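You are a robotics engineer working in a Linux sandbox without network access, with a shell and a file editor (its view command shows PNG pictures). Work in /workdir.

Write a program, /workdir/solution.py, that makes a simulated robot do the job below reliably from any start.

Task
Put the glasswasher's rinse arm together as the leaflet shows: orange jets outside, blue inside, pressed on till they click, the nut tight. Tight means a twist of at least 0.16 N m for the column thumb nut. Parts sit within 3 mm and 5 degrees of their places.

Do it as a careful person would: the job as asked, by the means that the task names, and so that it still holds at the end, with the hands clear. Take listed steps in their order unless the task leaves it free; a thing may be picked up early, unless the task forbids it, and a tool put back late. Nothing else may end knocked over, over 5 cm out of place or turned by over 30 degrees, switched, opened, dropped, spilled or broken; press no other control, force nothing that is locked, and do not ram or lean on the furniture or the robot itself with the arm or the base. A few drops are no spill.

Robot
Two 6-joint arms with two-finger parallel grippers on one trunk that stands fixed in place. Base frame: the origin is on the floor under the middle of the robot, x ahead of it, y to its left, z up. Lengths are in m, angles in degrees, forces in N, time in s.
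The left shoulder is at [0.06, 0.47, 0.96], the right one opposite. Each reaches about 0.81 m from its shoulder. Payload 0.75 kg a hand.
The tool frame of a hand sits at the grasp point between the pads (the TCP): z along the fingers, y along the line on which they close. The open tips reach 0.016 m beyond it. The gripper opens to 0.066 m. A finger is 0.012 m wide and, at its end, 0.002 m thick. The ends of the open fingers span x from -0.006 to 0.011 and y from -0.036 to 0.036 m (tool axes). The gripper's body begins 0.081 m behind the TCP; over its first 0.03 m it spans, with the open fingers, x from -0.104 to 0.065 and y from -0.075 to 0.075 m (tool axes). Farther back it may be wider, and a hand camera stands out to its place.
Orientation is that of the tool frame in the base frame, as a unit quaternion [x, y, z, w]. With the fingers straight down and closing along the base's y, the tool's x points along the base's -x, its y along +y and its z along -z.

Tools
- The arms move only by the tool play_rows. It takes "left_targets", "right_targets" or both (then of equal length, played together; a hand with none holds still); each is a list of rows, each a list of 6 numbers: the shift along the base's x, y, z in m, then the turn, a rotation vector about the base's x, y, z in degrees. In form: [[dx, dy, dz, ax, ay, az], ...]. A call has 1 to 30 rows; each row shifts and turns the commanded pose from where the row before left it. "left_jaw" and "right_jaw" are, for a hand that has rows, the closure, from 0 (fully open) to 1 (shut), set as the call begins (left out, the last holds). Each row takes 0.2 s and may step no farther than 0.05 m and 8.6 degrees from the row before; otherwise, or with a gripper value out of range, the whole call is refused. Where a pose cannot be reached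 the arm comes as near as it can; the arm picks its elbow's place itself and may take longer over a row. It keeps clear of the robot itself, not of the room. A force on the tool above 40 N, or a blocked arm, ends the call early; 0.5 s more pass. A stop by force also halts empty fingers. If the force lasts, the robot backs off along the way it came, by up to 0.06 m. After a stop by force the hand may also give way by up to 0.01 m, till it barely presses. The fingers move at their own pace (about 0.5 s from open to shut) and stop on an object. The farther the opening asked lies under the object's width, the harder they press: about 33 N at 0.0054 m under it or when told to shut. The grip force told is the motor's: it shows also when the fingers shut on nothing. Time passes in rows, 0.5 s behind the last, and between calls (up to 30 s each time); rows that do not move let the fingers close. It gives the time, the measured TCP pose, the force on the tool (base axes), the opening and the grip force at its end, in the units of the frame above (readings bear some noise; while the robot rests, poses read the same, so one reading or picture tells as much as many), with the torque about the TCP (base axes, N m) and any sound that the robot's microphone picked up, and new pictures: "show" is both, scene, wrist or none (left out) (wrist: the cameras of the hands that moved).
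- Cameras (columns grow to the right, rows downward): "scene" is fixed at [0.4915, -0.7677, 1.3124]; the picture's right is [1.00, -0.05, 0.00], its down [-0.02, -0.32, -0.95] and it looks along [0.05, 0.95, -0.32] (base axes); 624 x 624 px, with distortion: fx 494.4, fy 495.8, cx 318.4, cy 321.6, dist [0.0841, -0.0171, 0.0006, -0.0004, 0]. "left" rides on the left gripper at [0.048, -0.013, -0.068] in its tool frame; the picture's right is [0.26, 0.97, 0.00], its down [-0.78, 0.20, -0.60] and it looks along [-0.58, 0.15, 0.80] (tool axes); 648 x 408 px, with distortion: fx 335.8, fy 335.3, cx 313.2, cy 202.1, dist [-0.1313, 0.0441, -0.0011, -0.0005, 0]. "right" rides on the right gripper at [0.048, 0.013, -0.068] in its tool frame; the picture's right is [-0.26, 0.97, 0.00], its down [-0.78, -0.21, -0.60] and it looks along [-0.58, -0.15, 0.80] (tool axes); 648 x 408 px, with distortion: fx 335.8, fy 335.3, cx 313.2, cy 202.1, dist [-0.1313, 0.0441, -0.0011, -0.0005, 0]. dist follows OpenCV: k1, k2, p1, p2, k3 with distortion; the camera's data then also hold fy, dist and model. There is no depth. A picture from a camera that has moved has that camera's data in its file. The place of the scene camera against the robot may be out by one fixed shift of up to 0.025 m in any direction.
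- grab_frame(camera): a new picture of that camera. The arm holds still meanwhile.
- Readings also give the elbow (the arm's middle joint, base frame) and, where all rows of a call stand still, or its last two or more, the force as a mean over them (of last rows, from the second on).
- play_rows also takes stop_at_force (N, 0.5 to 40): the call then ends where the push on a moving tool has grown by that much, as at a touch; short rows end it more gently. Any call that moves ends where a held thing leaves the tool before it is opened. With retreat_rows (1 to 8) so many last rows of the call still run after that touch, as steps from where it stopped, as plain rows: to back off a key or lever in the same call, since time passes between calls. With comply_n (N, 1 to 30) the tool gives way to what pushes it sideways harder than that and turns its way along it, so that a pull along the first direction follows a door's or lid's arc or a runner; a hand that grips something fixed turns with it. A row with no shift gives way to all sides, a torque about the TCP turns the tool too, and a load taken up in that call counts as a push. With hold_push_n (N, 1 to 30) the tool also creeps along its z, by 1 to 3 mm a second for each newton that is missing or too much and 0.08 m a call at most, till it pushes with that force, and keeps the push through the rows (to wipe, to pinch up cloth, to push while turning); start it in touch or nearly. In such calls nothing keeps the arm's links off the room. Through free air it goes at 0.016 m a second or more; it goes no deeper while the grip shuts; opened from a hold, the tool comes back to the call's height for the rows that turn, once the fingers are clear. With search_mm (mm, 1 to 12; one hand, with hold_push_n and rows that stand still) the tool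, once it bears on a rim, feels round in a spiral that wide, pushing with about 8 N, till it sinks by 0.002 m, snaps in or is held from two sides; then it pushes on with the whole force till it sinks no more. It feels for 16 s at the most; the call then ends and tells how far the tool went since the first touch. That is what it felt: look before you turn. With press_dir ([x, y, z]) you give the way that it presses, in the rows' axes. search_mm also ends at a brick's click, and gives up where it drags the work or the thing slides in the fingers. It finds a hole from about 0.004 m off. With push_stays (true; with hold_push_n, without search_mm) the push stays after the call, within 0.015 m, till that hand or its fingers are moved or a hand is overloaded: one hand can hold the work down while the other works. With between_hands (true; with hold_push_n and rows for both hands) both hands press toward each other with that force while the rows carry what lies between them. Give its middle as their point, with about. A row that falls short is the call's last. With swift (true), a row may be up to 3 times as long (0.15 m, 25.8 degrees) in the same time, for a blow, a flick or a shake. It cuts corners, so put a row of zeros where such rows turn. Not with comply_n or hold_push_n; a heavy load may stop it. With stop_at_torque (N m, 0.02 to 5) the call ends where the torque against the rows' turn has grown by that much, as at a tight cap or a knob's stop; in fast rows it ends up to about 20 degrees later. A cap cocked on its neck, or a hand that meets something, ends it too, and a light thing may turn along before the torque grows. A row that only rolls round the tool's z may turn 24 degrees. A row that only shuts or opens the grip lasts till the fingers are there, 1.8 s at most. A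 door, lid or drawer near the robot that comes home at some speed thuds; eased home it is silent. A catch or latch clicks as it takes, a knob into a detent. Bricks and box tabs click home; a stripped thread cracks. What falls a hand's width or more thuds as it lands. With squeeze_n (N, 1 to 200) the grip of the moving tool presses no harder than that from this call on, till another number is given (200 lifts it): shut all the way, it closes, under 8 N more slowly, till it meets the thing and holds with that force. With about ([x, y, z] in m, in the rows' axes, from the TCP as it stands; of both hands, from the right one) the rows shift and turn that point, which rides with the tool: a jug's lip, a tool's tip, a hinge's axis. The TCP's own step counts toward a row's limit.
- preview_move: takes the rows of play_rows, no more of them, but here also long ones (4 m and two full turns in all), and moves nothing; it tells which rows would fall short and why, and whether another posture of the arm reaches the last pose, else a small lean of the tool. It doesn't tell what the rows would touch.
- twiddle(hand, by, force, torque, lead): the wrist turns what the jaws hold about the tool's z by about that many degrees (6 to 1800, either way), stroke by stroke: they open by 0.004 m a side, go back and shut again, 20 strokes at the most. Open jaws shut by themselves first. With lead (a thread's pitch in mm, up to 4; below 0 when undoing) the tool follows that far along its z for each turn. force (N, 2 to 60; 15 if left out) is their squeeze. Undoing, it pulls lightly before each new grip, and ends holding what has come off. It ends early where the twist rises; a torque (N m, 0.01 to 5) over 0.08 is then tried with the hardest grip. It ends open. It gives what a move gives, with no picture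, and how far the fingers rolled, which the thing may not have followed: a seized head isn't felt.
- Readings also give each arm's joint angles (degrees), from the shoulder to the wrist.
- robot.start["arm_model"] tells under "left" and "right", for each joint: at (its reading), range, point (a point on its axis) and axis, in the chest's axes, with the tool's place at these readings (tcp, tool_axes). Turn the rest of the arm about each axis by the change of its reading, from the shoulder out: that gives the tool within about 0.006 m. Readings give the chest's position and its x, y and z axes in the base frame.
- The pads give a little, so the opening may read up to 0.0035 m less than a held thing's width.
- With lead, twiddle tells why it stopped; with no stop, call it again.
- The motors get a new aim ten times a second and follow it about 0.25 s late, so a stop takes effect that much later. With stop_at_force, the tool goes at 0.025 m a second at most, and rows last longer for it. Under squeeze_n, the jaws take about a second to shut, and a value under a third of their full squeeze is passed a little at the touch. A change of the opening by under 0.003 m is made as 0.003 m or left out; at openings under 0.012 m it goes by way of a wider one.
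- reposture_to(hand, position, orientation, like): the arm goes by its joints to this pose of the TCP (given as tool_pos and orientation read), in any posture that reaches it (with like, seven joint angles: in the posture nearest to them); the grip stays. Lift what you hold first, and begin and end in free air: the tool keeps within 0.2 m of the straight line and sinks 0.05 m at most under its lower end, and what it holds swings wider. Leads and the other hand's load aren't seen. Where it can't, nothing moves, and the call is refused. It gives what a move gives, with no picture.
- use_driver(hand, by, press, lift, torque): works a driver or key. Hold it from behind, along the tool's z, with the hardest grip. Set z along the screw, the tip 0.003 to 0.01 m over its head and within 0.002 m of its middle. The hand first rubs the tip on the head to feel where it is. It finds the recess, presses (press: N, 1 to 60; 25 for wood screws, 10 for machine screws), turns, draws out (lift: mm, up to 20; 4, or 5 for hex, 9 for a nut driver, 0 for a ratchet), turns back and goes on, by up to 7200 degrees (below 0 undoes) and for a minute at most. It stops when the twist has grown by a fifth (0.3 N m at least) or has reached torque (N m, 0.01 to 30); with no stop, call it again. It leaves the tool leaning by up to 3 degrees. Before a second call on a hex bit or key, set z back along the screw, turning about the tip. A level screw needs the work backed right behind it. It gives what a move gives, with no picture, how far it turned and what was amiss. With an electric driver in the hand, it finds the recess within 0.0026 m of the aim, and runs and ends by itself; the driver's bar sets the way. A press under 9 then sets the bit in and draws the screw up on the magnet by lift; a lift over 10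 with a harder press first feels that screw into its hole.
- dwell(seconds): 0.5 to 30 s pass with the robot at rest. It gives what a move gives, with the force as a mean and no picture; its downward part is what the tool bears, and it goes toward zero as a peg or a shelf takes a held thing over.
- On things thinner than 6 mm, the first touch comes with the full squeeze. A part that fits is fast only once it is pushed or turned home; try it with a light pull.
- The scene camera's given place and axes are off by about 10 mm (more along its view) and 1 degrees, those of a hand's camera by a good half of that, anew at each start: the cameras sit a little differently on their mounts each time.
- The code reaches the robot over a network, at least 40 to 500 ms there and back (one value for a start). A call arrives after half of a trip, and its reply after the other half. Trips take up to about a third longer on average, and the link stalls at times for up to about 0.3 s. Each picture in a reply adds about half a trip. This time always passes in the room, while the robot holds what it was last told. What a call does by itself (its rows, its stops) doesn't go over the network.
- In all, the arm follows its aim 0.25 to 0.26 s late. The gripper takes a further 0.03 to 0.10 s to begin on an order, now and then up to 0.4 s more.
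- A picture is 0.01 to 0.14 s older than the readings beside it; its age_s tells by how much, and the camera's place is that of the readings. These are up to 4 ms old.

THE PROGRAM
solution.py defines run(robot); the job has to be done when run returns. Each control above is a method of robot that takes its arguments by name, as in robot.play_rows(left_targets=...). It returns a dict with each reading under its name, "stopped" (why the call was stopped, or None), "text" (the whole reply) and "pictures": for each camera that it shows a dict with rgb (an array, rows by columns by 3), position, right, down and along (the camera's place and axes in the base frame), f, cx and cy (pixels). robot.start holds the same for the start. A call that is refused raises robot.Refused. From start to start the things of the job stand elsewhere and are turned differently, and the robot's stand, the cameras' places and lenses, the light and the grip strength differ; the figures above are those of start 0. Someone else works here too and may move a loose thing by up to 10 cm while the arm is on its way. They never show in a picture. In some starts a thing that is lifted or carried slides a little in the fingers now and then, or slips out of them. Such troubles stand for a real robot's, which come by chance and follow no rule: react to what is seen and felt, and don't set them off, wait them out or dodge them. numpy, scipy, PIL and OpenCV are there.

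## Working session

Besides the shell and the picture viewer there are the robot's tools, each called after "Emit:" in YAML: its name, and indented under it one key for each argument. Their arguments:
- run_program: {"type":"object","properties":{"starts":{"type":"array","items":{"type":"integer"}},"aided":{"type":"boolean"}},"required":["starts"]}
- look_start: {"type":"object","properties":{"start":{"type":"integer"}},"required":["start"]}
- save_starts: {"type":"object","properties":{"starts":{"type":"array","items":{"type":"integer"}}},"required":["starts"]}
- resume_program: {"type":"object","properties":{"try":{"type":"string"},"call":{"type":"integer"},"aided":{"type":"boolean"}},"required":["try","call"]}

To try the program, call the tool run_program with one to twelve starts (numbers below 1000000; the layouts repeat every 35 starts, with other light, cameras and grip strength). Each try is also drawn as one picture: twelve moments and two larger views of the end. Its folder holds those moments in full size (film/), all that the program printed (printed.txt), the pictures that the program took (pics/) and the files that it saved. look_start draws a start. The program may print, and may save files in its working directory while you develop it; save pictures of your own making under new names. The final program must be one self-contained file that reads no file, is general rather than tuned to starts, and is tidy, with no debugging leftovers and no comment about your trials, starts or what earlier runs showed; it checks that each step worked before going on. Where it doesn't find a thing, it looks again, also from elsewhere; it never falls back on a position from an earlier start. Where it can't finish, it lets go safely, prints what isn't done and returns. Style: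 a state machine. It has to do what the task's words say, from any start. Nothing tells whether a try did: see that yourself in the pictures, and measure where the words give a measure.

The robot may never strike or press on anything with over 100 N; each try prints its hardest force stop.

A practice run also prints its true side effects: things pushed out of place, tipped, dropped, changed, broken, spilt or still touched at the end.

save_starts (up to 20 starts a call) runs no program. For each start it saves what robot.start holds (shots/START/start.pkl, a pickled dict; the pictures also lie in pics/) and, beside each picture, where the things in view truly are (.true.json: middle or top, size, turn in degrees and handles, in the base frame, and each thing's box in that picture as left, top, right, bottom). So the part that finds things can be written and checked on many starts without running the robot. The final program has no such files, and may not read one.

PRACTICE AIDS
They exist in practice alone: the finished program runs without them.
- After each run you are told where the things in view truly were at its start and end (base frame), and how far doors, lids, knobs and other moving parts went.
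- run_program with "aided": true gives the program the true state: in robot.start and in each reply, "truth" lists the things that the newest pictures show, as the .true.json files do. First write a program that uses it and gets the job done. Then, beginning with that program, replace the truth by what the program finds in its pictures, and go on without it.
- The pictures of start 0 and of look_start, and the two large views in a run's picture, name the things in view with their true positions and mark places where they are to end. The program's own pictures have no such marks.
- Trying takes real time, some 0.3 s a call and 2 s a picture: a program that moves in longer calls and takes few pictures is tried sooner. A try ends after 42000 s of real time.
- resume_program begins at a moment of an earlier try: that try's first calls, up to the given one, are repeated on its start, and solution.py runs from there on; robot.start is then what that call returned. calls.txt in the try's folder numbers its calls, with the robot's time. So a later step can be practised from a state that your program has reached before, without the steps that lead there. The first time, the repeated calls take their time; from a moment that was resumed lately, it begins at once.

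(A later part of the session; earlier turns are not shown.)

```bash
cd /workdir; rm -f ck/3_140.1.pkl ck/3_149.5.pkl; sed -n 64,70p runs/008_start3/calls.txt | cut -c1-200; cat dev/tab.txt; cat dev/ov.py dev/mont.py dev/rec.py
```

```text
64 115.5 s play_rows
65 117.4 s play_rows
66 119.1 s play_rows
67 121.8 s play_rows
== 0 cam [ 0.4915 -0.7677  1.3124] L [0.2961, 0.1937, 1.1305] R [0.2728, -0.0942, 1.1298]
   bearing ring       (0.511, 0.366, 0.918) [0.034, 0.034, 0.012] 12.0 0 [0.912, 0.924]
   column thumb nut   (0.471, -0.076, 0.919) [0.03, 0.03, 0.015] 46.0 0 [0.912, 0.927]
   rinse arm          (0.611, 0.361, 0.927) [0.292, 0.042, 0.027] -87.0 1 [0.912, 0.942]
   rinse column       (0.453, 0.128, 0.96) [0.128, 0.128, 0.097] -112.0 0 [0.912, 1.009]
   rinse jet          (0.404, 0.337, 0.92) [0.016, 0.016, 0.02] 66.0 90 [0.912, 0.928]
   rinse jet          (0.455, -0.12, 0.92) [0.016, 0.016, 0.02] -22.0 90 [0.912, 0.928]
   rinse jet          (0.461, 0.279, 0.92) [0.016, 0.016, 0.02] 124.0 90 [0.912, 0.928]
   rinse jet          (0.516, -0.19, 0.908) [0.016, 0.016, 0.02] 16.0 90 [0.9, 0.916]
   rinse parts board  (0.52, 0.14, 0.909) [0.58, 0.255, 0.019] -90.0 0 [0.9, 0.919]
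   thrust collar      (0.386, -0.012, 0.913) [0.026, 0.026, 0.01] -166.0 47 [0.898, 0.927]
== 1 cam [ 0.1614 -0.7653  1.379 ] L [0.2582, 0.6487, 1.1239] R [0.2639, -0.1177, 1.1307]
   bearing ring       (0.603, 0.208, 0.915) [0.034, 0.034, 0.012] -1.0 37 [0.9, 0.93]
   column thumb nut   (0.451, -0.058, 0.919) [0.03, 0.03, 0.015] -96.0 0 [0.912, 0.927]
   rinse arm          (0.548, 0.09, 0.925) [0.292, 0.042, 0.027] -90.0 0 [0.912, 0.939]
   rinse column       (0.349, 0.091, 0.96) [0.128, 0.128, 0.097] -131.0 0 [0.912, 1.009]
   rinse jet          (0.402, -0.102, 0.92) [0.016, 0.016, 0.02] 151.0 90 [0.91, 0.93]
   rinse jet          (0.472, 0.225, 0.92) [0.016, 0.016, 0.02] 120.0 90 [0.91, 0.93]
   rinse jet          (0.491, 0.084, 0.92) [0.016, 0.016, 0.02] -111.0 90 [0.91, 0.93]
   rinse jet          (0.534, -0.15, 0.92) [0.016, 0.016, 0.02] 108.0 90 [0.91, 0.93]
   rinse parts board  (0.47, 0.09, 0.909) [0.58, 0.255, 0.019] -90.0 0 [0.9, 0.919]
   thrust collar      (0.4, -0.035, 0.917) [0.026, 0.026, 0.01] -90.0 0 [0.912, 0.922]
== 2 cam [-0.2428 -1.2332  1.2169] L [0.2616, 0.124, 1.1291] R [0.312, -0.1662, 1.1294]
   column thumb nut   (0.437, -0.195, 0.907) [0.03, 0.03, 0.015] -110.0 0 [0.9, 0.915]
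   rinse arm          (0.548, 0.14, 0.925) [0.292, 0.042, 0.027] -90.0 0 [0.912, 0.939]
   rinse column       (0.43, 0.14, 0.96) [0.128, 0.128, 0.097] -90.0 0 [0.912, 1.009]
   rinse jet          (0.359, 0.408, 0.92) [0.016, 0.016, 0.02] 29.0 90 [0.912, 0.928]
   rinse jet          (0.399, -0.03, 0.92) [0.016, 0.016, 0.02] -71.0 90 [0.912, 0.928]
   rinse jet          (0.451, 0.265, 0.92) [0.016, 0.016, 0.02] -169.0 90 [0.912, 0.928]
   rinse jet          (0.481, -0.2, 0.908) [0.016, 0.016, 0.02] 76.0 90 [0.9, 0.916]
   rinse parts board  (0.47, 0.14, 0.909) [0.58, 0.255, 0.019] -90.0 0 [0.9, 0.919]
   thrust collar      (0.333, -0.147, 0.912) [0.026, 0.026, 0.01] 144.0 35 [0.897, 0.926]
== 3 cam [-1.0471 -0.405   1.9624] L [0.2757, 0.0853, 1.1287] R [0.2705, -0.1009, 1.1289]
   bearing ring       (0.427, 0.394, 0.918) [0.034, 0.034, 0.012] 165.0 0 [0.912, 0.924]
   column thumb nut   (0.449, -0.207, 0.907) [0.03, 0.03, 0.015] 30.0 0 [0.9, 0.915]
   rinse arm          (0.556, 0.161, 0.925) [0.292, 0.042, 0.027] -84.0 0 [0.912, 0.939]
   rinse column       (0.43, 0.14, 0.96) [0.128, 0.128, 0.097] -90.0 0 [0.912, 1.009]
   rinse jet          (0.379, -0.131, 0.92) [0.016, 0.016, 0.02] -96.0 90 [0.91, 0.93]
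   rinse jet          (0.501, -0.174, 0.908) [0.016, 0.016, 0.02] -166.0 90 [0.9, 0.916]
   rinse parts board  (0.47, 0.14, 0.909) [0.58, 0.255, 0.019] -90.0 0 [0.9, 0.919]
   thrust collar      (0.344, -0.026, 0.917) [0.026, 0.026, 0.01] 143.0 0 [0.912, 0.922]
== 4 cam [ 0.5462 -1.1457  1.2597] L [0.2733, 0.0945, 1.1299] R [0.2686, -0.1063, 1.1301]
   bearing ring       (0.416, 0.367, 0.918) [0.034, 0.034, 0.012] -93.0 0 [0.912, 0.924]
   column thumb nut   (0.492, -0.207, 0.907) [0.03, 0.03, 0.015] -57.0 0 [0.9, 0.915]
   rinse arm          (0.598, 0.14, 0.925) [0.292, 0.042, 0.027] -90.0 0 [0.912, 0.939]
   rinse column       (0.458, 0.146, 0.96) [0.128, 0.128, 0.097] -35.0 0 [0.912, 1.009]
   rinse jet          (0.397, -0.112, 0.92) [0.016, 0.016, 0.02] 165.0 90 [0.912, 0.928]
   rinse jet          (0.399, -0.164, 0.908) [0.016, 0.016, 0.02] 109.0 90 [0.9, 0.916]
   rinse jet          (0.445, 0.286, 0.92) [0.016, 0.016, 0.02] 137.0 90 [0.912, 0.928]
   rinse jet          (0.485, 0.269, 0.92) [0.016, 0.016, 0.02] 11.0 90 [0.912, 0.928]
   rinse parts board  (0.52, 0.14, 0.909) [0.58, 0.255, 0.019] -90.0 0 [0.9, 0.919]
   thrust collar      (0.515, 0.025, 0.917) [0.026, 0.026, 0.01] -133.0 0 [0.912, 0.922]
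== 5 cam [ 0.172  -1.2325  1.3654] L [0.2777, 0.0811, 1.1282] R [0.303, -0.1816, 1.1298]
   bearing ring       (0.485, 0.313, 0.918) [0.034, 0.034, 0.012] 42.0 0 [0.912, 0.924]
   column thumb nut   (0.5, -0.128, 0.919) [0.03, 0.03, 0.015] -21.0 0 [0.912, 0.927]
   rinse arm          (0.548, 0.09, 0.925) [0.292, 0.042, 0.027] -90.0 0 [0.912, 0.939]
   rinse column       (0.43, 0.09, 0.96) [0.128, 0.128, 0.097] -90.0 0 [0.912, 1.009]
   rinse jet          (0.378, 0.298, 0.92) [0.016, 0.016, 0.02] -167.0 90 [0.912, 0.928]
   rinse jet          (0.384, -0.179, 0.92) [0.016, 0.016, 0.02] 166.0 90 [0.912, 0.928]
   rinse jet          (0.445, 0.248, 0.92) [0.016, 0.016, 0.02] -176.0 90 [0.912, 0.928]
   rinse jet          (0.498, -0.252, 0.908) [0.016, 0.016, 0.02] -113.0 90 [0.9, 0.916]
   rinse parts board  (0.47, 0.09, 0.909) [0.58, 0.255, 0.019] -90.0 0 [0.9, 0.919]
   thrust collar      (0.557, -0.128, 0.917) [0.026, 0.026, 0.01] -21.0 0 [0.912, 0.922]
== 6 cam [ 0.177  -0.4256  2.1585] L [0.2668, 0.1124, 1.1303] R [0.266, -0.1126, 1.13]
   bearing ring       (0.361, 0.015, 0.918) [0.034, 0.034, 0.012] 97.0 0 [0.912, 0.924]
   column thumb nut   (0.399, -0.165, 0.91) [0.03, 0.03, 0.015] -59.0 21 [0.895, 0.924]
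   rinse arm          (0.592, 0.133, 0.925) [0.292, 0.042, 0.027] 93.0 0 [0.912, 0.939]
   rinse column       (0.349, 0.135, 0.96) [0.128, 0.128, 0.097] -114.0 0 [0.912, 1.009]
   rinse jet          (0.436, 0.344, 0.92) [0.016, 0.016, 0.02] 96.0 90 [0.91, 0.93]
   rinse jet          (0.464, 0.305, 0.92) [0.016, 0.016, 0.02] 109.0 90 [0.91, 0.93]
   rinse jet          (0.478, -0.001, 0.92) [0.016, 0.016, 0.02] 149.0 90 [0.91, 0.93]
   rinse jet          (0.494, -0.083, 0.92) [0.016, 0.016, 0.02] -144.0 90 [0.91, 0.93]
   rinse parts board  (0.47, 0.14, 0.909) [0.58, 0.255, 0.019] -90.0 0 [0.9, 0.919]
   thrust collar      (0.536, -0.132, 0.917) [0.026, 0.026, 0.01] 26.0 0 [0.912, 0.922]
== 7 cam [-0.8948 -0.8048  2.0499] L [0.2686, 0.1062, 1.1299] R [0.2708, -0.1006, 1.1302]
   bearing ring       (0.46, 0.337, 0.918) [0.034, 0.034, 0.012] -13.0 0 [0.912, 0.924]
   column thumb nut   (0.421, -0.034, 0.919) [0.03, 0.03, 0.015] -156.0 0 [0.912, 0.927]
   rinse arm          (0.594, 0.119, 0.925) [0.292, 0.042, 0.027] 80.0 0 [0.912, 0.939]
   rinse column       (0.403, 0.132, 0.96) [0.128, 0.128, 0.097] -34.0 0 [0.912, 1.009]
   rinse jet          (0.358, 0.374, 0.92) [0.016, 0.016, 0.02] 61.0 90 [0.912, 0.928]
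   rinse jet          (0.366, -0.136, 0.92) [0.016, 0.016, 0.02] -165.0 90 [0.912, 0.928]
   rinse jet          (0.503, -0.177, 0.908) [0.016, 0.016, 0.02] 81.0 90 [0.9, 0.916]
   rinse parts board  (0.47, 0.14, 0.909) [0.58, 0.255, 0.019] -90.0 0 [0.9, 0.919]
   thrust collar      (0.493, 0.011, 0.917) [0.026, 0.026, 0.01] 55.0 0 [0.912, 0.922]
== 8 cam [ 0.0419 -0.4786  2.2369] L [0.3005, 0.4697, 1.157] R [0.2941, -0.1963, 1.1304]
   bearing ring       (0.35, -0.086, 0.918) [0.034, 0.034, 0.012] 49.0 0 [0.912, 0.924]
   column thumb nut   (0.405, -0.222, 0.919) [0.03, 0.03, 0.015] 93.0 0 [0.912, 0.927]
   rinse arm          (0.608, -0.118, 0.924) [0.292, 0.042, 0.027] -130.0 6 [0.899, 0.95]
   rinse column       (0.363, 0.046, 0.96) [0.128, 0.128, 0.097] -35.0 0 [0.912, 1.009]
   rinse jet          (0.359, -0.27, 0.908) [0.016, 0.016, 0.02] 71.0 90 [0.9, 0.916]
   rinse jet          (0.445, 0.225, 0.92) [0.016, 0.016, 0.02] 158.0 90 [0.91, 0.93]
   rinse jet          (0.445, 0.282, 0.92) [0.016, 0.016, 0.02] 128.0 90 [0.91, 0.93]
   rinse jet          (0.456, -0.11, 0.92) [0.016, 0.016, 0.02] -122.0 90 [0.91, 0.93]
   rinse parts board  (0.47, 0.04, 0.909) [0.58, 0.255, 0.019] -90.0 0 [0.9, 0.919]
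   thrust collar      (0.585, 0.041, 0.917) [0.026, 0.026, 0.01] 88.0 0 [0.912, 0.922]
== 9 cam [-0.658  -1.9901  1.3003] L [0.2724, 0.0959, 1.1302] R [0.2567, -0.6505, 1.1259]
   column thumb nut   (0.382, -0.149, 0.919) [0.03, 0.03, 0.015] 7.0 0 [0.912, 0.927]
   rinse arm          (0.548, 0.14, 0.925) [0.292, 0.042, 0.027] -90.0 0 [0.912, 0.939]
   rinse column       (0.366, 0.141, 0.96) [0.128, 0.128, 0.097] -69.0 0 [0.912, 1.009]
   rinse jet          (0.451, 0.254, 0.92) [0.016, 0.016, 0.02] 158.0 90 [0.912, 0.928]
   rinse jet          (0.502, -0.201, 0.908) [0.016, 0.016, 0.02] -34.0 90 [0.9, 0.916]
   rinse jet          (0.516, -0.05, 0.92) [0.016, 0.016, 0.02] 158.0 90 [0.912, 0.928]
   rinse jet          (0.569, 0.319, 0.92) [0.016, 0.016, 0.02] 159.0 90 [0.912, 0.928]
   rinse parts board  (0.47, 0.14, 0.909) [0.58, 0.255, 0.019] -90.0 0 [0.9, 0.919]
   thrust collar      (0.567, -0.047, 0.917) [0.026, 0.026, 0.01] -142.0 0 [0.912, 0.922]
== 10 cam [-1.0444 -0.675   1.1571] L [0.2695, 0.1058, 1.1297] R [0.3123, -0.1662, 1.1301]
   bearing ring       (0.559, 0.345, 0.918) [0.034, 0.034, 0.012] 99.0 0 [0.912, 0.924]
   column thumb nut   (0.514, -0.127, 0.919) [0.03, 0.03, 0.015] 162.0 0 [0.912, 0.927]
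   rinse arm          (0.555, 0.059, 0.925) [0.292, 0.042, 0.027] 77.0 0 [0.912, 0.939]
   rinse column       (0.395, 0.133, 0.96) [0.128, 0.128, 0.097] 166.0 0 [0.912, 1.009]
   rinse jet          (0.375, -0.168, 0.908) [0.016, 0.016, 0.02] 79.0 90 [0.9, 0.916]
   rinse jet          (0.414, -0.095, 0.92) [0.016, 0.016, 0.02] -140.0 90 [0.912, 0.928]
   rinse parts board  (0.47, 0.14, 0.909) [0.58, 0.255, 0.019] -90.0 0 [0.9, 0.919]
   thrust collar      (0.336, -0.071, 0.913) [0.026, 0.026, 0.01] -97.0 46 [0.898, 0.927]
== 11 cam [-0.3269 -1.1485  1.489 ] L [0.3119, 0.1678, 1.13] R [0.2696, -0.1031, 1.1298]
   bearing ring       (0.4, 0.265, 0.918) [0.034, 0.034, 0.012] -90.0 0 [0.912, 0.924]
   column thumb nut   (0.374, -0.045, 0.919) [0.03, 0.03, 0.015] 31.0 0 [0.912, 0.927]
   rinse arm          (0.555, 0.311, 0.927) [0.292, 0.042, 0.027] -94.0 0 [0.912, 0.941]
   rinse column       (0.388, 0.108, 0.96) [0.128, 0.128, 0.097] -2.0 0 [0.912, 1.009]
   rinse jet          (0.398, 0.394, 0.92) [0.016, 0.016, 0.02] -160.0 90 [0.912, 0.928]
   rinse jet          (0.45, 0.303, 0.92) [0.016, 0.016, 0.02] -56.0 90 [0.912, 0.928]
   rinse jet          (0.48, -0.186, 0.908) [0.016, 0.016, 0.02] -90.0 90 [0.9, 0.916]
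   rinse jet          (0.497, -0.026, 0.92) [0.016, 0.016, 0.02] 174.0 90 [0.912, 0.928]
   rinse parts board  (0.47, 0.14, 0.909) [0.58, 0.255, 0.019] -90.0 0 [0.9, 0.919]
   thrust collar      (0.364, 0.35, 0.917) [0.026, 0.026, 0.01] 124.0 0 [0.912, 0.922]
== 12 cam [ 0.0975 -1.1363  1.4564] L [0.2779, 0.0804, 1.1296] R [0.2661, -0.1132, 1.1301]
   bearing ring       (0.357, 0.384, 0.918) [0.034, 0.034, 0.012] 44.0 0 [0.912, 0.924]
   column thumb nut   (0.375, -0.16, 0.91) [0.03, 0.03, 0.015] -123.0 29 [0.894, 0.927]
   rinse arm          (0.529, 0.04, 0.925) [0.292, 0.042, 0.027] -88.0 0 [0.912, 0.939]
   rinse column       (0.358, 0.11, 0.96) [0.128, 0.128, 0.097] 23.0 0 [0.912, 1.009]
   rinse jet          (0.399, -0.03, 0.92) [0.016, 0.016, 0.02] 100.0 90 [0.91, 0.93]
   rinse jet          (0.452, 0.36, 0.92) [0.016, 0.016, 0.02] -120.0 90 [0.91, 0.93]
   rinse jet          (0.477, 0.281, 0.92) [0.016, 0.016, 0.02] -106.0 90 [0.91, 0.93]
   rinse jet          (0.504, -0.139, 0.92) [0.016, 0.016, 0.02] -119.0 90 [0.91, 0.93]
   rinse parts board  (0.47, 0.14, 0.909) [0.58, 0.255, 0.019] -90.0 0 [0.9, 0.919]
   thrust collar      (0.607, 0.141, 0.912) [0.026, 0.026, 0.01] -115.0 36 [0.897, 0.926]
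== 13 cam [ 0.2735 -1.0425  1.7408] L [0.2565, 0.1342, 1.1301] R [0.2657, -0.1135, 1.1306]
   bearing ring       (0.356, 0.325, 0.918) [0.034, 0.034, 0.012] 124.0 0 [0.912, 0.924]
   column thumb nut   (0.348, -0.131, 0.919) [0.03, 0.03, 0.015] -124.0 0 [0.912, 0.927]
   rinse arm          (0.568, 0.112, 0.925) [0.292, 0.042, 0.027] -99.0 0 [0.912, 0.939]
   rinse column       (0.395, 0.085, 0.96) [0.128, 0.128, 0.097] 57.0 0 [0.912, 1.009]
   rinse jet          (0.356, -0.058, 0.92) [0.016, 0.016, 0.02] -175.0 90 [0.912, 0.928]
   rinse jet          (0.446, 0.2, 0.92) [0.016, 0.016, 0.02] -176.0 90 [0.912, 0.928]
   rinse jet          (0.458, 0.282, 0.92) [0.016, 0.016, 0.02] -166.0 90 [0.912, 0.928]
   rinse jet          (0.498, -0.105, 0.92) [0.016, 0.016, 0.02] 164.0 90 [0.912, 0.928]
   rinse parts board  (0.47, 0.09, 0.909) [0.58, 0.255, 0.019] -90.0 0 [0.9, 0.919]
   thrust collar      (0.542, -0.168, 0.917) [0.026, 0.026, 0.01] -82.0 0 [0.912, 0.922]
== 14 cam [-0.4719 -1.0652  1.5581] L [0.2448, 0.6627, 1.127] R [0.2788, -0.0761, 1.1295]
   column thumb nut   (0.493, 0.028, 0.919) [0.03, 0.03, 0.015] -52.0 0 [0.912, 0.927]
   rinse arm          (0.588, -0.004, 0.925) [0.292, 0.042, 0.027] -102.0 0 [0.912, 0.939]
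   rinse column       (0.372, 0.18, 0.96) [0.128, 0.128, 0.097] 76.0 0 [0.912, 1.009]
   rinse jet          (0.419, -0.084, 0.92) [0.016, 0.016, 0.02] -164.0 90 [0.912, 0.928]
   rinse jet          (0.444, -0.141, 0.908) [0.016, 0.016, 0.02] -12.0 90 [0.9, 0.916]
   rinse jet          (0.486, 0.263, 0.92) [0.016, 0.016, 0.02] 7.0 90 [0.912, 0.928]
   rinse parts board  (0.488, 0.181, 0.909) [0.58, 0.255, 0.019] -89.0 0 [0.9, 0.919]
== 15 cam [-0.8532 -0.4353  2.1759] L [0.2842, 0.0511, 1.1295] R [0.3245, -0.3079, 1.1314]
   bearing ring       (0.331, -0.099, 0.914) [0.034, 0.034, 0.012] 15.0 31 [0.898, 0.929]
   column thumb nut   (0.462, -0.278, 0.907) [0.03, 0.03, 0.015] 64.0 0 [0.9, 0.915]
   rinse arm          (0.543, -0.184, 0.925) [0.292, 0.042, 0.027] 95.0 0 [0.912, 0.939]
   rinse column       (0.362, 0.031, 0.96) [0.128, 0.128, 0.097] 114.0 0 [0.912, 1.009]
   rinse jet          (0.35, -0.208, 0.92) [0.016, 0.016, 0.02] 148.0 90 [0.912, 0.928]
   rinse jet          (0.377, -0.164, 0.92) [0.016, 0.016, 0.02] -133.0 90 [0.912, 0.928]
   rinse jet          (0.388, 0.27, 0.92) [0.016, 0.016, 0.02] 17.0 90 [0.912, 0.928]
   rinse jet          (0.473, 0.175, 0.92) [0.016, 0.016, 0.02] -147.0 90 [0.912, 0.928]
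   rinse parts board  (0.469, 0.03, 0.909) [0.58, 0.255, 0.019] -91.0 0 [0.9, 0.919]
   thrust collar      (0.521, 0.157, 0.917) [0.026, 0.026, 0.01] -62.0 0 [0.912, 0.922]
== 16 cam [-0.189  -0.4172  2.238 ] L [0.2696, 0.6349, 1.1246] R [0.2998, -0.1882, 1.156]
   bearing ring       (0.533, 0.238, 0.918) [0.034, 0.034, 0.012] 22.0 0 [0.912, 0.924]
   column thumb nut   (0.408, -0.216, 0.907) [0.03, 0.03, 0.015] 66.0 0 [0.9, 0.915]
   rinse arm          (0.592, 0.144, 0.925) [0.292, 0.042, 0.027] 89.0 0 [0.912, 0.939]
   rinse column       (0.405, 0.078, 0.96) [0.128, 0.128, 0.097] -47.0 0 [0.912, 1.009]
< truncated lines 176-292 >
...16, 0.02] -28.0 90 [0.912, 0.928]
   rinse parts board  (0.47, 0.14, 0.909) [0.58, 0.255, 0.019] -90.0 0 [0.9, 0.919]
   thrust collar      (0.62, 0.069, 0.905) [0.026, 0.026, 0.01] -15.0 180 [0.9, 0.91]
== 28 cam [-0.0201 -0.8093  2.1437] L [0.2615, 0.1242, 1.1299] R [0.2817, -0.064, 1.1295]
   column thumb nut   (0.361, -0.097, 0.919) [0.03, 0.03, 0.015] 52.0 0 [0.912, 0.927]
   rinse arm          (0.589, 0.123, 0.925) [0.292, 0.042, 0.027] -89.0 0 [0.912, 0.939]
   rinse column       (0.387, 0.142, 0.96) [0.128, 0.128, 0.097] 103.0 0 [0.912, 1.009]
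   rinse jet          (0.357, -0.012, 0.92) [0.016, 0.016, 0.02] 10.0 90 [0.912, 0.928]
   rinse jet          (0.447, -0.01, 0.92) [0.016, 0.016, 0.02] -76.0 90 [0.912, 0.928]
   rinse jet          (0.455, 0.284, 0.92) [0.016, 0.016, 0.02] 62.0 90 [0.912, 0.928]
   rinse jet          (0.519, 0.265, 0.92) [0.016, 0.016, 0.02] 1.0 90 [0.912, 0.928]
   rinse parts board  (0.47, 0.14, 0.909) [0.58, 0.255, 0.019] -90.0 0 [0.9, 0.919]
   thrust collar      (0.501, 0.162, 0.917) [0.026, 0.026, 0.01] -42.0 0 [0.912, 0.922]
== 29 cam [ 0.0913 -0.8101  2.015 ] L [0.3197, 0.2706, 1.1311] R [0.3009, -0.4696, 1.1573]
   bearing ring       (0.555, 0.366, 0.918) [0.034, 0.034, 0.012] 179.0 0 [0.912, 0.924]
   column thumb nut   (0.364, -0.036, 0.919) [0.03, 0.03, 0.015] -2.0 0 [0.912, 0.927]
   rinse arm          (0.588, 0.143, 0.925) [0.292, 0.042, 0.027] 80.0 0 [0.912, 0.939]
   rinse column       (0.361, 0.247, 0.96) [0.128, 0.128, 0.097] 125.0 0 [0.912, 1.009]
   rinse jet          (0.393, 0.003, 0.92) [0.016, 0.016, 0.02] 167.0 90 [0.912, 0.928]
   rinse jet          (0.442, 0.391, 0.92) [0.016, 0.016, 0.02] -90.0 90 [0.912, 0.928]
   rinse jet          (0.501, 0.373, 0.92) [0.016, 0.016, 0.02] 126.0 90 [0.912, 0.928]
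   rinse jet          (0.534, -0.041, 0.92) [0.016, 0.016, 0.02] -167.0 90 [0.912, 0.928]
   rinse parts board  (0.47, 0.24, 0.909) [0.58, 0.255, 0.019] -90.0 0 [0.9, 0.919]
   thrust collar      (0.604, 0.362, 0.912) [0.026, 0.026, 0.01] -125.0 45 [0.896, 0.929]
== 30 cam [-1.0101 -0.7371  2.1071] L [0.2713, 0.0997, 1.1299] R [0.2586, -0.1295, 1.1305]
   bearing ring       (0.4, 0.265, 0.918) [0.034, 0.034, 0.012] -90.0 0 [0.912, 0.924]
   column thumb nut   (0.453, -0.178, 0.907) [0.03, 0.03, 0.015] -21.0 0 [0.9, 0.915]
   rinse arm          (0.548, 0.14, 0.925) [0.292, 0.042, 0.027] -90.0 0 [0.912, 0.939]
   rinse column       (0.415, 0.117, 0.96) [0.128, 0.128, 0.097] -64.0 0 [0.912, 1.009]
   rinse jet          (0.366, 0.358, 0.92) [0.016, 0.016, 0.02] -69.0 90 [0.912, 0.928]
   rinse jet          (0.392, -0.148, 0.92) [0.016, 0.016, 0.02] -123.0 90 [0.912, 0.928]
   rinse jet          (0.485, 0.298, 0.92) [0.016, 0.016, 0.02] 133.0 90 [0.912, 0.928]
   rinse jet          (0.52, -0.097, 0.92) [0.016, 0.016, 0.02] 141.0 90 [0.912, 0.928]
   rinse parts board  (0.47, 0.14, 0.909) [0.58, 0.255, 0.019] -90.0 0 [0.9, 0.919]
   thrust collar      (0.606, 0.023, 0.912) [0.026, 0.026, 0.01] -103.0 37 [0.898, 0.925]
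== 31 cam [ 0.2994 -1.1563  1.4491] L [0.2578, 0.6493, 1.1241] R [0.3085, -0.1731, 1.1306]
   bearing ring       (0.337, 0.352, 0.915) [0.034, 0.034, 0.012] 52.0 40 [0.895, 0.935]
   column thumb nut   (0.518, -0.109, 0.919) [0.03, 0.03, 0.015] -122.0 0 [0.912, 0.927]
   rinse arm          (0.548, 0.14, 0.925) [0.292, 0.042, 0.027] -90.0 0 [0.912, 0.939]
   rinse column       (0.38, 0.15, 0.96) [0.128, 0.128, 0.097] 180.0 0 [0.912, 1.009]
   rinse jet          (0.449, -0.195, 0.908) [0.016, 0.016, 0.02] 64.0 90 [0.9, 0.916]
   rinse jet          (0.483, 0.296, 0.92) [0.016, 0.016, 0.02] -154.0 90 [0.91, 0.93]
   rinse jet          (0.505, -0.169, 0.908) [0.016, 0.016, 0.02] -36.0 90 [0.9, 0.916]
   rinse jet          (0.591, 0.256, 0.92) [0.016, 0.016, 0.02] -96.0 90 [0.91, 0.93]
   thrust collar      (0.608, 0.082, 0.911) [0.026, 0.026, 0.01] -61.0 33 [0.897, 0.925]
== 32 cam [-0.0574 -1.8866  2.0362] L [0.269, 0.1071, 1.1301] R [0.2708, -0.1009, 1.1298]
   bearing ring       (0.334, 0.336, 0.914) [0.034, 0.034, 0.012] -102.0 32 [0.898, 0.93]
   column thumb nut   (0.41, -0.046, 0.919) [0.03, 0.03, 0.015] 99.0 0 [0.912, 0.927]
   rinse arm          (0.532, 0.241, 0.925) [0.292, 0.042, 0.027] -93.0 0 [0.912, 0.939]
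   rinse column       (0.325, 0.13, 0.958) [0.128, 0.128, 0.097] -152.0 10 [0.895, 1.021]
   rinse jet          (0.357, -0.141, 0.92) [0.016, 0.016, 0.02] 138.0 90 [0.91, 0.93]
   rinse jet          (0.434, -0.137, 0.92) [0.016, 0.016, 0.02] 91.0 90 [0.91, 0.93]
   rinse jet          (0.449, 0.384, 0.92) [0.016, 0.016, 0.02] 156.0 90 [0.91, 0.93]
   rinse jet          (0.468, 0.262, 0.92) [0.016, 0.016, 0.02] 165.0 90 [0.91, 0.93]
   rinse parts board  (0.47, 0.14, 0.909) [0.58, 0.255, 0.019] -90.0 0 [0.9, 0.919]
   thrust collar      (0.458, 0.144, 0.917) [0.026, 0.026, 0.01] 124.0 0 [0.912, 0.922]
== 33 cam [ 0.1527 -1.0149  1.6398] L [0.3036, 0.1822, 1.1295] R [0.2828, -0.0587, 1.1285]
   bearing ring       (0.543, 0.372, 0.918) [0.034, 0.034, 0.012] 24.0 0 [0.912, 0.924]
   column thumb nut   (0.531, -0.08, 0.919) [0.03, 0.03, 0.015] 172.0 0 [0.912, 0.927]
   rinse arm          (0.548, 0.14, 0.925) [0.292, 0.042, 0.027] -90.0 0 [0.912, 0.939]
   rinse column       (0.43, 0.14, 0.96) [0.128, 0.128, 0.097] -90.0 0 [0.912, 1.009]
   rinse jet          (0.352, -0.005, 0.92) [0.016, 0.016, 0.02] 158.0 90 [0.912, 0.928]
   rinse jet          (0.426, -0.054, 0.92) [0.016, 0.016, 0.02] -128.0 90 [0.912, 0.928]
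   rinse jet          (0.463, 0.255, 0.92) [0.016, 0.016, 0.02] 161.0 90 [0.912, 0.928]
   rinse jet          (0.486, 0.386, 0.92) [0.016, 0.016, 0.02] 129.0 90 [0.912, 0.928]
   rinse parts board  (0.47, 0.14, 0.909) [0.58, 0.255, 0.019] -90.0 0 [0.9, 0.919]
   thrust collar      (0.332, -0.069, 0.911) [0.026, 0.026, 0.01] 129.0 33 [0.897, 0.925]
== 34 cam [-0.0819 -1.59    1.7623] L [0.3006, 0.4706, 1.157] R [0.3026, -0.1825, 1.1298]
   bearing ring       (0.421, -0.025, 0.918) [0.034, 0.034, 0.012] 179.0 0 [0.912, 0.924]
   column thumb nut   (0.486, -0.111, 0.919) [0.03, 0.03, 0.015] -161.0 0 [0.912, 0.927]
   rinse arm          (0.614, -0.158, 0.925) [0.292, 0.042, 0.027] 89.0 0 [0.912, 0.939]
   rinse column       (0.48, 0.09, 0.96) [0.128, 0.128, 0.097] -90.0 0 [0.912, 1.009]
   rinse jet          (0.456, 0.235, 0.92) [0.016, 0.016, 0.02] 137.0 90 [0.912, 0.928]
   rinse jet          (0.492, -0.189, 0.92) [0.016, 0.016, 0.02] -115.0 90 [0.912, 0.928]
   rinse jet          (0.525, -0.217, 0.908) [0.016, 0.016, 0.02] -151.0 90 [0.9, 0.916]
   rinse jet          (0.572, 0.202, 0.92) [0.016, 0.016, 0.02] -163.0 90 [0.912, 0.928]
   rinse parts board  (0.52, 0.09, 0.909) [0.58, 0.255, 0.019] -90.0 0 [0.9, 0.919]
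   thrust collar      (0.387, -0.179, 0.913) [0.026, 0.026, 0.01] 23.0 50 [0.897, 0.928]
== 35 cam [-0.004  -0.4382  2.1993] L [0.2412, 0.6664, 1.1258] R [0.2762, -0.0829, 1.1299]
   bearing ring       (0.511, 0.366, 0.918) [0.034, 0.034, 0.012] 12.0 0 [0.912, 0.924]
   column thumb nut   (0.471, -0.076, 0.919) [0.03, 0.03, 0.015] 46.0 0 [0.912, 0.927]
   rinse arm          (0.611, 0.361, 0.927) [0.292, 0.042, 0.027] -87.0 1 [0.912, 0.942]
   rinse column       (0.453, 0.128, 0.96) [0.128, 0.128, 0.097] -112.0 0 [0.912, 1.009]
   rinse jet          (0.404, 0.337, 0.92) [0.016, 0.016, 0.02] 66.0 90 [0.912, 0.928]
   rinse jet          (0.455, -0.12, 0.92) [0.016, 0.016, 0.02] -22.0 90 [0.912, 0.928]
   rinse jet          (0.461, 0.279, 0.92) [0.016, 0.016, 0.02] 124.0 90 [0.912, 0.928]
   rinse jet          (0.516, -0.19, 0.908) [0.016, 0.016, 0.02] 16.0 90 [0.9, 0.916]
   rinse parts board  (0.52, 0.14, 0.909) [0.58, 0.255, 0.019] -90.0 0 [0.9, 0.919]
   thrust collar      (0.386, -0.012, 0.913) [0.026, 0.026, 0.01] -166.0 47 [0.898, 0.927]
== 36 cam [-5.0000e-04 -1.1121e+00  1.5116e+00] L [0.2583, 0.6487, 1.1236] R [0.2582, -0.1301, 1.1307]
   bearing ring       (0.603, 0.208, 0.915) [0.034, 0.034, 0.012] -1.0 37 [0.9, 0.93]
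   column thumb nut   (0.451, -0.058, 0.919) [0.03, 0.03, 0.015] -96.0 0 [0.912, 0.927]
   rinse arm          (0.548, 0.09, 0.925) [0.292, 0.042, 0.027] -90.0 0 [0.912, 0.939]
   rinse column       (0.349, 0.091, 0.96) [0.128, 0.128, 0.097] -131.0 0 [0.912, 1.009]
   rinse jet          (0.402, -0.102, 0.92) [0.016, 0.016, 0.02] 151.0 90 [0.91, 0.93]
   rinse jet          (0.472, 0.225, 0.92) [0.016, 0.016, 0.02] 120.0 90 [0.91, 0.93]
   rinse jet          (0.491, 0.084, 0.92) [0.016, 0.016, 0.02] -111.0 90 [0.91, 0.93]
   rinse jet          (0.534, -0.15, 0.92) [0.016, 0.016, 0.02] 108.0 90 [0.91, 0.93]
   rinse parts board  (0.47, 0.09, 0.909) [0.58, 0.255, 0.019] -90.0 0 [0.9, 0.919]
   thrust collar      (0.4, -0.035, 0.917) [0.026, 0.026, 0.01] -90.0 0 [0.912, 0.922]
== 37 cam [ 0.1569 -0.9048  2.1053] L [0.2677, 0.1105, 1.129] R [0.2729, -0.0939, 1.1284]
   bearing ring       (0.395, 0.351, 0.918) [0.034, 0.034, 0.012] -38.0 0 [0.912, 0.924]
   column thumb nut   (0.437, -0.195, 0.907) [0.03, 0.03, 0.015] -110.0 0 [0.9, 0.915]
   rinse arm          (0.548, 0.14, 0.925) [0.292, 0.042, 0.027] -90.0 0 [0.912, 0.939]
   rinse column       (0.43, 0.14, 0.96) [0.128, 0.128, 0.097] -90.0 0 [0.912, 1.009]
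   rinse jet          (0.359, 0.408, 0.92) [0.016, 0.016, 0.02] 29.0 90 [0.912, 0.928]
   rinse jet          (0.399, -0.03, 0.92) [0.016, 0.016, 0.02] -71.0 90 [0.912, 0.928]
   rinse jet          (0.451, 0.265, 0.92) [0.016, 0.016, 0.02] -169.0 90 [0.912, 0.928]
   rinse jet          (0.481, -0.2, 0.908) [0.016, 0.016, 0.02] 76.0 90 [0.9, 0.916]
   rinse parts board  (0.47, 0.14, 0.909) [0.58, 0.255, 0.019] -90.0 0 [0.9, 0.919]
   thrust collar      (0.333, -0.147, 0.912) [0.026, 0.026, 0.01] 144.0 35 [0.897, 0.926]
== 38 cam [ 0.0567 -0.8721  1.2702] L [0.278, 0.0778, 1.1285] R [0.2661, -0.112, 1.129]
   bearing ring       (0.427, 0.394, 0.918) [0.034, 0.034, 0.012] 165.0 0 [0.912, 0.924]
   column thumb nut   (0.449, -0.207, 0.907) [0.03, 0.03, 0.015] 30.0 0 [0.9, 0.915]
   rinse arm          (0.556, 0.161, 0.925) [0.292, 0.042, 0.027] -84.0 0 [0.912, 0.939]
   rinse column       (0.43, 0.14, 0.96) [0.128, 0.128, 0.097] -90.0 0 [0.912, 1.009]
   rinse jet          (0.379, -0.131, 0.92) [0.016, 0.016, 0.02] -96.0 90 [0.91, 0.93]
   rinse jet          (0.417, 0.255, 0.92) [0.016, 0.016, 0.02] -15.0 90 [0.909, 0.931]
   rinse jet          (0.433, 0.347, 0.92) [0.016, 0.016, 0.02] 175.0 90 [0.91, 0.93]
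   rinse jet          (0.501, -0.174, 0.908) [0.016, 0.016, 0.02] -166.0 90 [0.9, 0.916]
   rinse parts board  (0.47, 0.14, 0.909) [0.58, 0.255, 0.019] -90.0 0 [0.9, 0.919]
   thrust collar      (0.344, -0.026, 0.917) [0.026, 0.026, 0.01] 143.0 0 [0.912, 0.922]
== 39 cam [-0.9161 -0.4426  1.9624] L [0.2754, 0.0884, 1.1297] R [0.2733, -0.0938, 1.1299]
   bearing ring       (0.416, 0.367, 0.918) [0.034, 0.034, 0.012] -93.0 0 [0.912, 0.924]
   column thumb nut   (0.492, -0.207, 0.907) [0.03, 0.03, 0.015] -57.0 0 [0.9, 0.915]
   rinse arm          (0.598, 0.14, 0.925) [0.292, 0.042, 0.027] -90.0 0 [0.912, 0.939]
   rinse column       (0.458, 0.146, 0.96) [0.128, 0.128, 0.097] -35.0 0 [0.912, 1.009]
   rinse jet          (0.397, -0.112, 0.92) [0.016, 0.016, 0.02] 165.0 90 [0.912, 0.928]
   rinse jet          (0.399, -0.164, 0.908) [0.016, 0.016, 0.02] 109.0 90 [0.9, 0.916]
   rinse jet          (0.445, 0.286, 0.92) [0.016, 0.016, 0.02] 137.0 90 [0.912, 0.928]
   rinse jet          (0.485, 0.269, 0.92) [0.016, 0.016, 0.02] 11.0 90 [0.912, 0.928]
   rinse parts board  (0.52, 0.14, 0.909) [0.58, 0.255, 0.019] -90.0 0 [0.9, 0.919]
   thrust collar      (0.515, 0.025, 0.917) [0.026, 0.026, 0.01] -133.0 0 [0.912, 0.922]
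from exp import *
def overlay(view,items,S=480,half=None,centre=None):
    uvs=[seen_edges(sh,T,view,[o for o in items if o[0] is not sh or o[1] is not T])[1] for sh,T in items]
    a=uvs[0] if len(uvs[0]) else view.project(items[0][1][:3,3])[None]
    c=(a.min(0)+a.max(0))/2 if centre is None else view.project(centre); h=half or max(20,np.ptp(a,axis=0).max()*0.62); k=S/(2*h)
    im=cv2.warpAffine(view.rgb[:,:,::-1],np.array([[k,0,-(c[0]-h)*k],[0,k,-(c[1]-h)*k]]),(S,S),flags=cv2.INTER_CUBIC)
    for uv,col in zip(uvs,[(255,0,255),(0,255,255),(255,255,0),(0,255,0)]*3):
        for p in (uv-c+h)*k: cv2.circle(im,(int(round(p[0]*4)),int(round(p[1]*4))),7,col,-1,16,2)
    return im
def sheet(ims,cols=4,fn='/workdir/dev/m.png'):
    ims=list(ims)
    while len(ims)%cols: ims.append(ims[0]*0)
    cv2.imwrite(fn,np.vstack([np.hstack(ims[i:i+cols]) for i in range(0,len(ims),cols)]))
def views_of(run,tag='survey'):
    x=pickle.load(open(f'{run}/ck_{tag}.pkl','rb'))[1]; V={}
    for i,(n,kw,r,dt) in enumerate(load(f'{run}/log.pkl')):
        for h in (x.L,x.R):
            if h.side in (r.get('pictures') or {}): h.read(r); v=View(h,r['pictures'][h.side]); v.truth=r.get('truth'); V[i,h.side[0]]=v
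    return x,V
def label(im,t): cv2.putText(im,t,(4,16),0,0.5,(0,0,0),3); cv2.putText(im,t,(4,16),0,0.5,(255,255,255),1); return im
import cv2,sys,numpy as np,os,glob
def mont(files,out,cols=3,scale=1.0):
    ims=[]
    for f in files:
        im=cv2.imread(f) if isinstance(f,str) else f
        if im.shape[:2]!=(408,648) and isinstance(f,str):
            k=408/im.shape[0]; t=cv2.resize(im,None,fx=k,fy=k,interpolation=cv2.INTER_AREA); im=np.zeros((408,648,3),np.uint8); im[:t.shape[0],:min(648,t.shape[1])]=t[:408,:648]
        if scale!=1: im=cv2.resize(im,None,fx=scale,fy=scale,interpolation=cv2.INTER_AREA if scale<1 else cv2.INTER_CUBIC)
        if isinstance(f,str): cv2.putText(im,os.path.basename(f)[:-4],(5,18),0,0.6,(0,255,255),2)
        ims.append(im)
    while len(ims)%cols: ims.append(np.zeros_like(ims[0]))
    cv2.imwrite(out,np.vstack([np.hstack(ims[i:i+cols]) for i in range(0,len(ims),cols)]))
if __name__=='__main__':
    d=sys.argv[1]; cols=int(sys.argv[2]); sc=float(sys.argv[3]); fs=[]
    for a in sys.argv[4:]:
        fs+=sorted(glob.glob(f'{d}/pics/{int(a):03d}_[lr]*.png')) if a.isdigit() else sorted(glob.glob(f'{d}/{a}'))
    mont(fs,'/workdir/dev/m.png',cols,sc)
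import pickle,time,numpy as np
class Rec:
    def __init__(s,robot,fn='log.pkl'):
        s.r=robot; s.start=robot.start; s.Refused=robot.Refused; s.f=open(fn,'wb'); s.n=0; s._w('start',{},robot.start,0)
    def _w(s,name,kw,r,dt):
        import cv2
        r=dict(r)
        if r.get('pictures'):
            r['pictures']={c:{**p,'rgb':cv2.imencode('.png',p['rgb'])[1]} for c,p in r['pictures'].items()}
        pickle.dump((name,kw,r,dt),s.f); s.f.flush()
    def __getattr__(s,name):
        def f(**kw):
            t=time.time(); r=getattr(s.r,name)(**kw); s.n+=1; s._w(name,kw,r,time.time()-t); return r
        return f
def load(fn):
    import cv2
    out=[]; f=open(fn,'rb')
    while 1:
        try: e=pickle.load(f)
        except EOFError: break
        for p in (e[2].get('pictures') or {}).values(): p['rgb']=cv2.imdecode(p['rgb'],1)
        out.append(e)
    return out
```

Emit:
resume_program:
  try: "runs/008_start3"
  call: 67
  aided: true

```text
start 3: the program ran to its end; ended at 155 s after 18 calls; force stops 0; side effects: none; picture: runs/010_start3/film.png
truly, at the start (base frame, m): rinse column middle [0.43, 0.14, 0.96], turned -90.0 degrees; bearing ring middle [0.427, 0.394, 0.918], turned 165.0 degrees; rinse arm middle [0.556, 0.161, 0.925], turned -84.0 degrees; thrust collar middle [0.344, -0.026, 0.917], turned 143.0 degrees; rinse jet middle [0.379, -0.131, 0.92], turned -96.0 degrees; rinse jet middle [0.501, -0.174, 0.908], turned -166.0 degrees; column thumb nut middle [0.449, -0.207, 0.907], turned 30.0 degrees; rinse parts board middle [0.47, 0.14, 0.909], turned -90.0 degrees
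truly, at the end (base frame, m): rinse column middle [0.416, 0.164, 0.96], turned -90.0 degrees; bearing ring middle [0.408, 0.178, 0.965], turned -114.0 degrees; rinse arm middle [0.414, 0.178, 1.015], turned -81.0 degrees; thrust collar middle [0.344, -0.026, 0.917], turned 143.0 degrees; rinse jet middle [0.417, 0.255, 0.92], turned -15.0 degrees; rinse jet middle [0.501, -0.174, 0.908], turned -166.0 degrees; rinse jet middle [0.381, 0.386, 0.922], turned 83.0 degrees; column thumb nut middle [0.449, -0.207, 0.907], turned 30.0 degrees; rinse parts board middle [0.47, 0.14, 0.909], turned -90.0 degrees; bench brush middle [0.55, 0.52, 0.907], turned -82.0 degrees; teal t-shirt middle [0.398, 0.584, 0.932], its own corners (two of the hem, then the upper outer ends) [[0.319, 0.579, 0.901], [0.391, 0.589, 0.901], [0.448, 0.486, 0.901], [0.343, 0.661, 0.901]], the middle of its top edge [0.482, 0.562, 0.905], 20% lying open; cup of grounds middle [0.67, 0.33, 0.933], turned -90.0 degrees; roasted bean jar middle [0.71, 0.2, 0.95], turned -90.0 degrees
```

```bash
cd /workdir; cat runs/010_start3/log.txt | cut -c1-260; ls runs/010_start3; tail -5 runs/010_start3/calls.txt
```

```text
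1 123.6 l [399.4 360.2 1087.0] e [-0.6 0.2 7.0 -0.2 -0.6 -0.1] F [12 -1 3] w 53.4 0  
2 125.5 l [428.8 350.4 963.6] e [-4.4 1.0 1.4 -0.0 -0.0 -0.4] F [1 0 4] w 53.4 0  
     fit jet [435.1 348.2 920.3] [4.3 57.1 0.0] 0.72 42 [0.2 0.8 0.9 0.0 0.0 1.5]
3 127.0 l [428.6 350.3 963.2] e [0.0 0.0 0.0 0.0 0.0 0.0] F [0 -0 4] w 36.4 0  
4 128.6 l [432.7 351.5 943.6] e [-2.8 -0.8 0.9 0.4 0.4 -0.1] F [1 -0 4] w 36.4 0  
     fit jet [434.9 350.0 920.1] [3.7 57.2 0.0] 0.64 37 [0.2 1.3 0.4 0.0 0.0 1.3]
5 130.1 l [433.3 352.8 931.2] e [-1.9 -1.3 0.7 0.0 0.1 -0.5] F [2 1 4] w 36.4 0  
6 131.1 l [434.3 353.6 930.6] e [-1.0 -0.5 0.1 0.0 0.0 -0.1] F [-0 -0 4] w 36.4 0  
7 132.9 l [434.5 354.1 930.5] e [0.0 0.0 0.0 0.0 0.0 0.0] F [-2 0 3] w 14.6 33  
     fit held [434.0 350.0 920.1] [3.5 57.2 1.0] 0.49 21 [0.3 1.8 0.3 1.2 1.1 1.0]
     in hand [5.0 -0.2 9.9] [37.6 -0.1 -43.2] change [-0.5 -0.2 0.3 -0.0 1.0 -0.0]
8 136.4 l [435.1 355.1 1072.2] e [-0.1 1.0 1.7 -0.0 0.1 0.7] F [1 -0 -5] w 14.6 34  
     fit held [434.4 350.8 1061.6] [2.9 57.2 1.8] 0.51 23 [0.2 1.8 0.3 1.2 1.1 1.0]
     in hand [5.0 -0.4 10.3] [37.0 -0.2 -43.8] change [-0.0 -0.2 0.4 -0.0 0.8 -0.0]
0 None
20 [-14 27 69 -25 117 -39]
40 [-10 20 80 -32 106 -52]
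60 [-7 12 92 -37 94 -63]
80 [-5 4 103 -41 80 -75]
100 [-6 -5 114 -44 66 -89]
120 [-10 -13 122 -41 50 -110]
140 [-19 -18 127 -24 35 -145]
160 [-30 -19 128 13 33 161]
180 [-40 -15 124 36 45 119]
200 [-46 -7 117 42 61 95]
220 [-48 1 107 41 76 80]
240 [-47 10 95 38 90 68]
260 [-44 18 84 32 102 56]
280 [-40 25 72 26 114 44]
300 [-35 31 63 18 123 30]
320 None
340 None
9 142.2 l [401.2 308.8 1064.5] e [0.2 -0.4 0.8 1.1 -0.6 -0.1] F [12 -1 3] w 14.6 33  
     fit held [401.6 298.6 1060.0] [-0.5 -0.9 57.3] 0.53 23 [0.3 0.3 1.8 1.0 1.0 1.1]
     in hand [5.0 -0.3 10.0] [36.8 -0.3 -43.9] change [0.1 0.1 -0.4 -0.1 0.2 -0.1]
10 144.3 l [400.7 289.7 1015.3] e [-0.4 0.6 1.8 1.0 -0.4 -0.0] F [2 1 5] w 14.6 33  
     fit held [401.1 279.5 1010.8] [-0.3 -1.1 57.3] 0.53 23 [0.3 0.2 1.8 1.0 0.9 1.1]
     in hand [5.1 -0.3 9.9] [36.9 -0.4 -43.8] change [0.1 -0.0 -0.1 -0.1 -0.1 -0.1]
     fit arm [413.2 170.1 958.2] [0.0 0.0 57.3] 0.25 88 [0.9 0.3 1.0 0.0 0.0 0.7]
     TRUTH rinse arm [0.414, 0.178, 1.015] -81.0 39 [0.912, 1.118]
     TRUTH rinse jet [0.417, 0.255, 0.92] -15.0 90 [0.909, 0.931]
     TRUTH rinse jet [0.501, -0.174, 0.908] -166.0 90 [0.9, 0.916]
     TRUTH rinse jet [0.399, 0.279, 1.008] 76.0 3 [0.998, 1.019]
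11 145.7 l [398.0 306.9 1004.1] e [-1.6 0.3 -0.4 0.8 0.1 -0.0] F [3 -1 3] w 14.6 33  
12 146.6 l [398.2 306.6 1003.6] e [-1.4 -0.1 -0.8 0.2 0.4 -0.1] F [-5 0 -0] w 14.6 33  
13 147.6 l [399.0 306.5 1003.8] e [-0.5 -0.1 -0.7 -0.1 0.3 0.0] F [-2 0 3] w 14.6 33  
CK hover call 13 clock 147.6
14 149.2 l [401.1 309.1 993.7] e [1.5 2.5 -1.7 0.4 -0.3 0.5] F [4 -0 3] w 14.6 33  
     fit held [401.5 298.9 989.5] [-0.2 -0.2 57.3] 0.57 23 [0.3 0.3 1.8 1.0 0.9 1.1]
     in hand [5.2 -0.4 9.8] [36.8 -0.4 -44.0] change [0.1 -0.0 -0.1 -0.0 0.2 -0.0]
     TRUTH rinse column [0.416, 0.164, 0.96] -90.0 0 [0.912, 1.009]
     TRUTH rinse arm [0.414, 0.178, 1.015] -81.0 39 [0.912, 1.118]
     TRUTH rinse jet [0.417, 0.255, 0.92] -15.0 90 [0.909, 0.931]
     TRUTH rinse jet [0.501, -0.174, 0.908] -166.0 90 [0.9, 0.916]
     TRUTH rinse jet [0.4, 0.298, 0.987] 77.0 3 [0.976, 0.997]
F 3
15 150.5 l [399.7 310.2 990.3] e [0.1 3.6 -0.2 0.9 0.2 0.4] F [1 -1 4] w 14.6 33  
     fit held [400.1 300.1 986.1] [0.2 -0.7 57.3] 0.58 23 [0.3 0.2 1.8 1.0 0.9 1.1]
     in hand [5.2 -0.3 9.7] [36.8 -0.4 -44.0] change [0.1 0.0 -0.2 -0.1 0.2 -0.0]
     TRUTH rinse column [0.416, 0.164, 0.96] -90.0 0 [0.912, 1.009]
     TRUTH rinse arm [0.414, 0.178, 1.015] -81.0 39 [0.912, 1.118]
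     TRUTH rinse jet [0.417, 0.255, 0.92] -15.0 90 [0.909, 0.931]
     TRUTH rinse jet [0.501, -0.174, 0.908] -166.0 90 [0.9, 0.916]
     TRUTH rinse jet [0.398, 0.3, 0.983] 77.0 3 [0.973, 0.994]
     TEXT ['stops so far: 1, the hardest at 40 N']
17 153.2 l [399.5 309.3 990.9] e [0.0 0.0 0.0 0.0 0.0 0.0] F [-1 -1 1] w 29.6 0  
18 155.0 l [399.1 311.1 1030.4] e [-0.4 1.8 -0.5 0.7 0.2 -0.0] F [1 0 -6] w 29.6 0  
     TRUTH rinse column [0.416, 0.164, 0.96] -90.0 0 [0.912, 1.009]
     TRUTH rinse arm [0.414, 0.178, 1.015] -81.0 39 [0.912, 1.118]
     TRUTH rinse jet [0.417, 0.255, 0.92] -15.0 90 [0.909, 0.931]
     TRUTH rinse jet [0.501, -0.174, 0.908] -166.0 90 [0.9, 0.916]
     TRUTH rinse jet [0.381, 0.386, 0.922] 83.0 0 [0.912, 0.932]
CK jet1 call 18 clock 155.0
calls.txt
ck_hover.pkl
ck_jet1.pkl
film
film.png
fit002jet.png
fit004jet.png
fit007held.png
fit008held.png
fit009held.png
fit010arm.png
fit010held.png
fit014held.png
fit015held.png
log.pkl
log.txt
pics
printed.txt
solution.py
81 149.2 s play_rows
82 150.5 s play_rows
83 151.8 s play_rows
84 153.2 s play_rows
85 155.0 s play_rows
```

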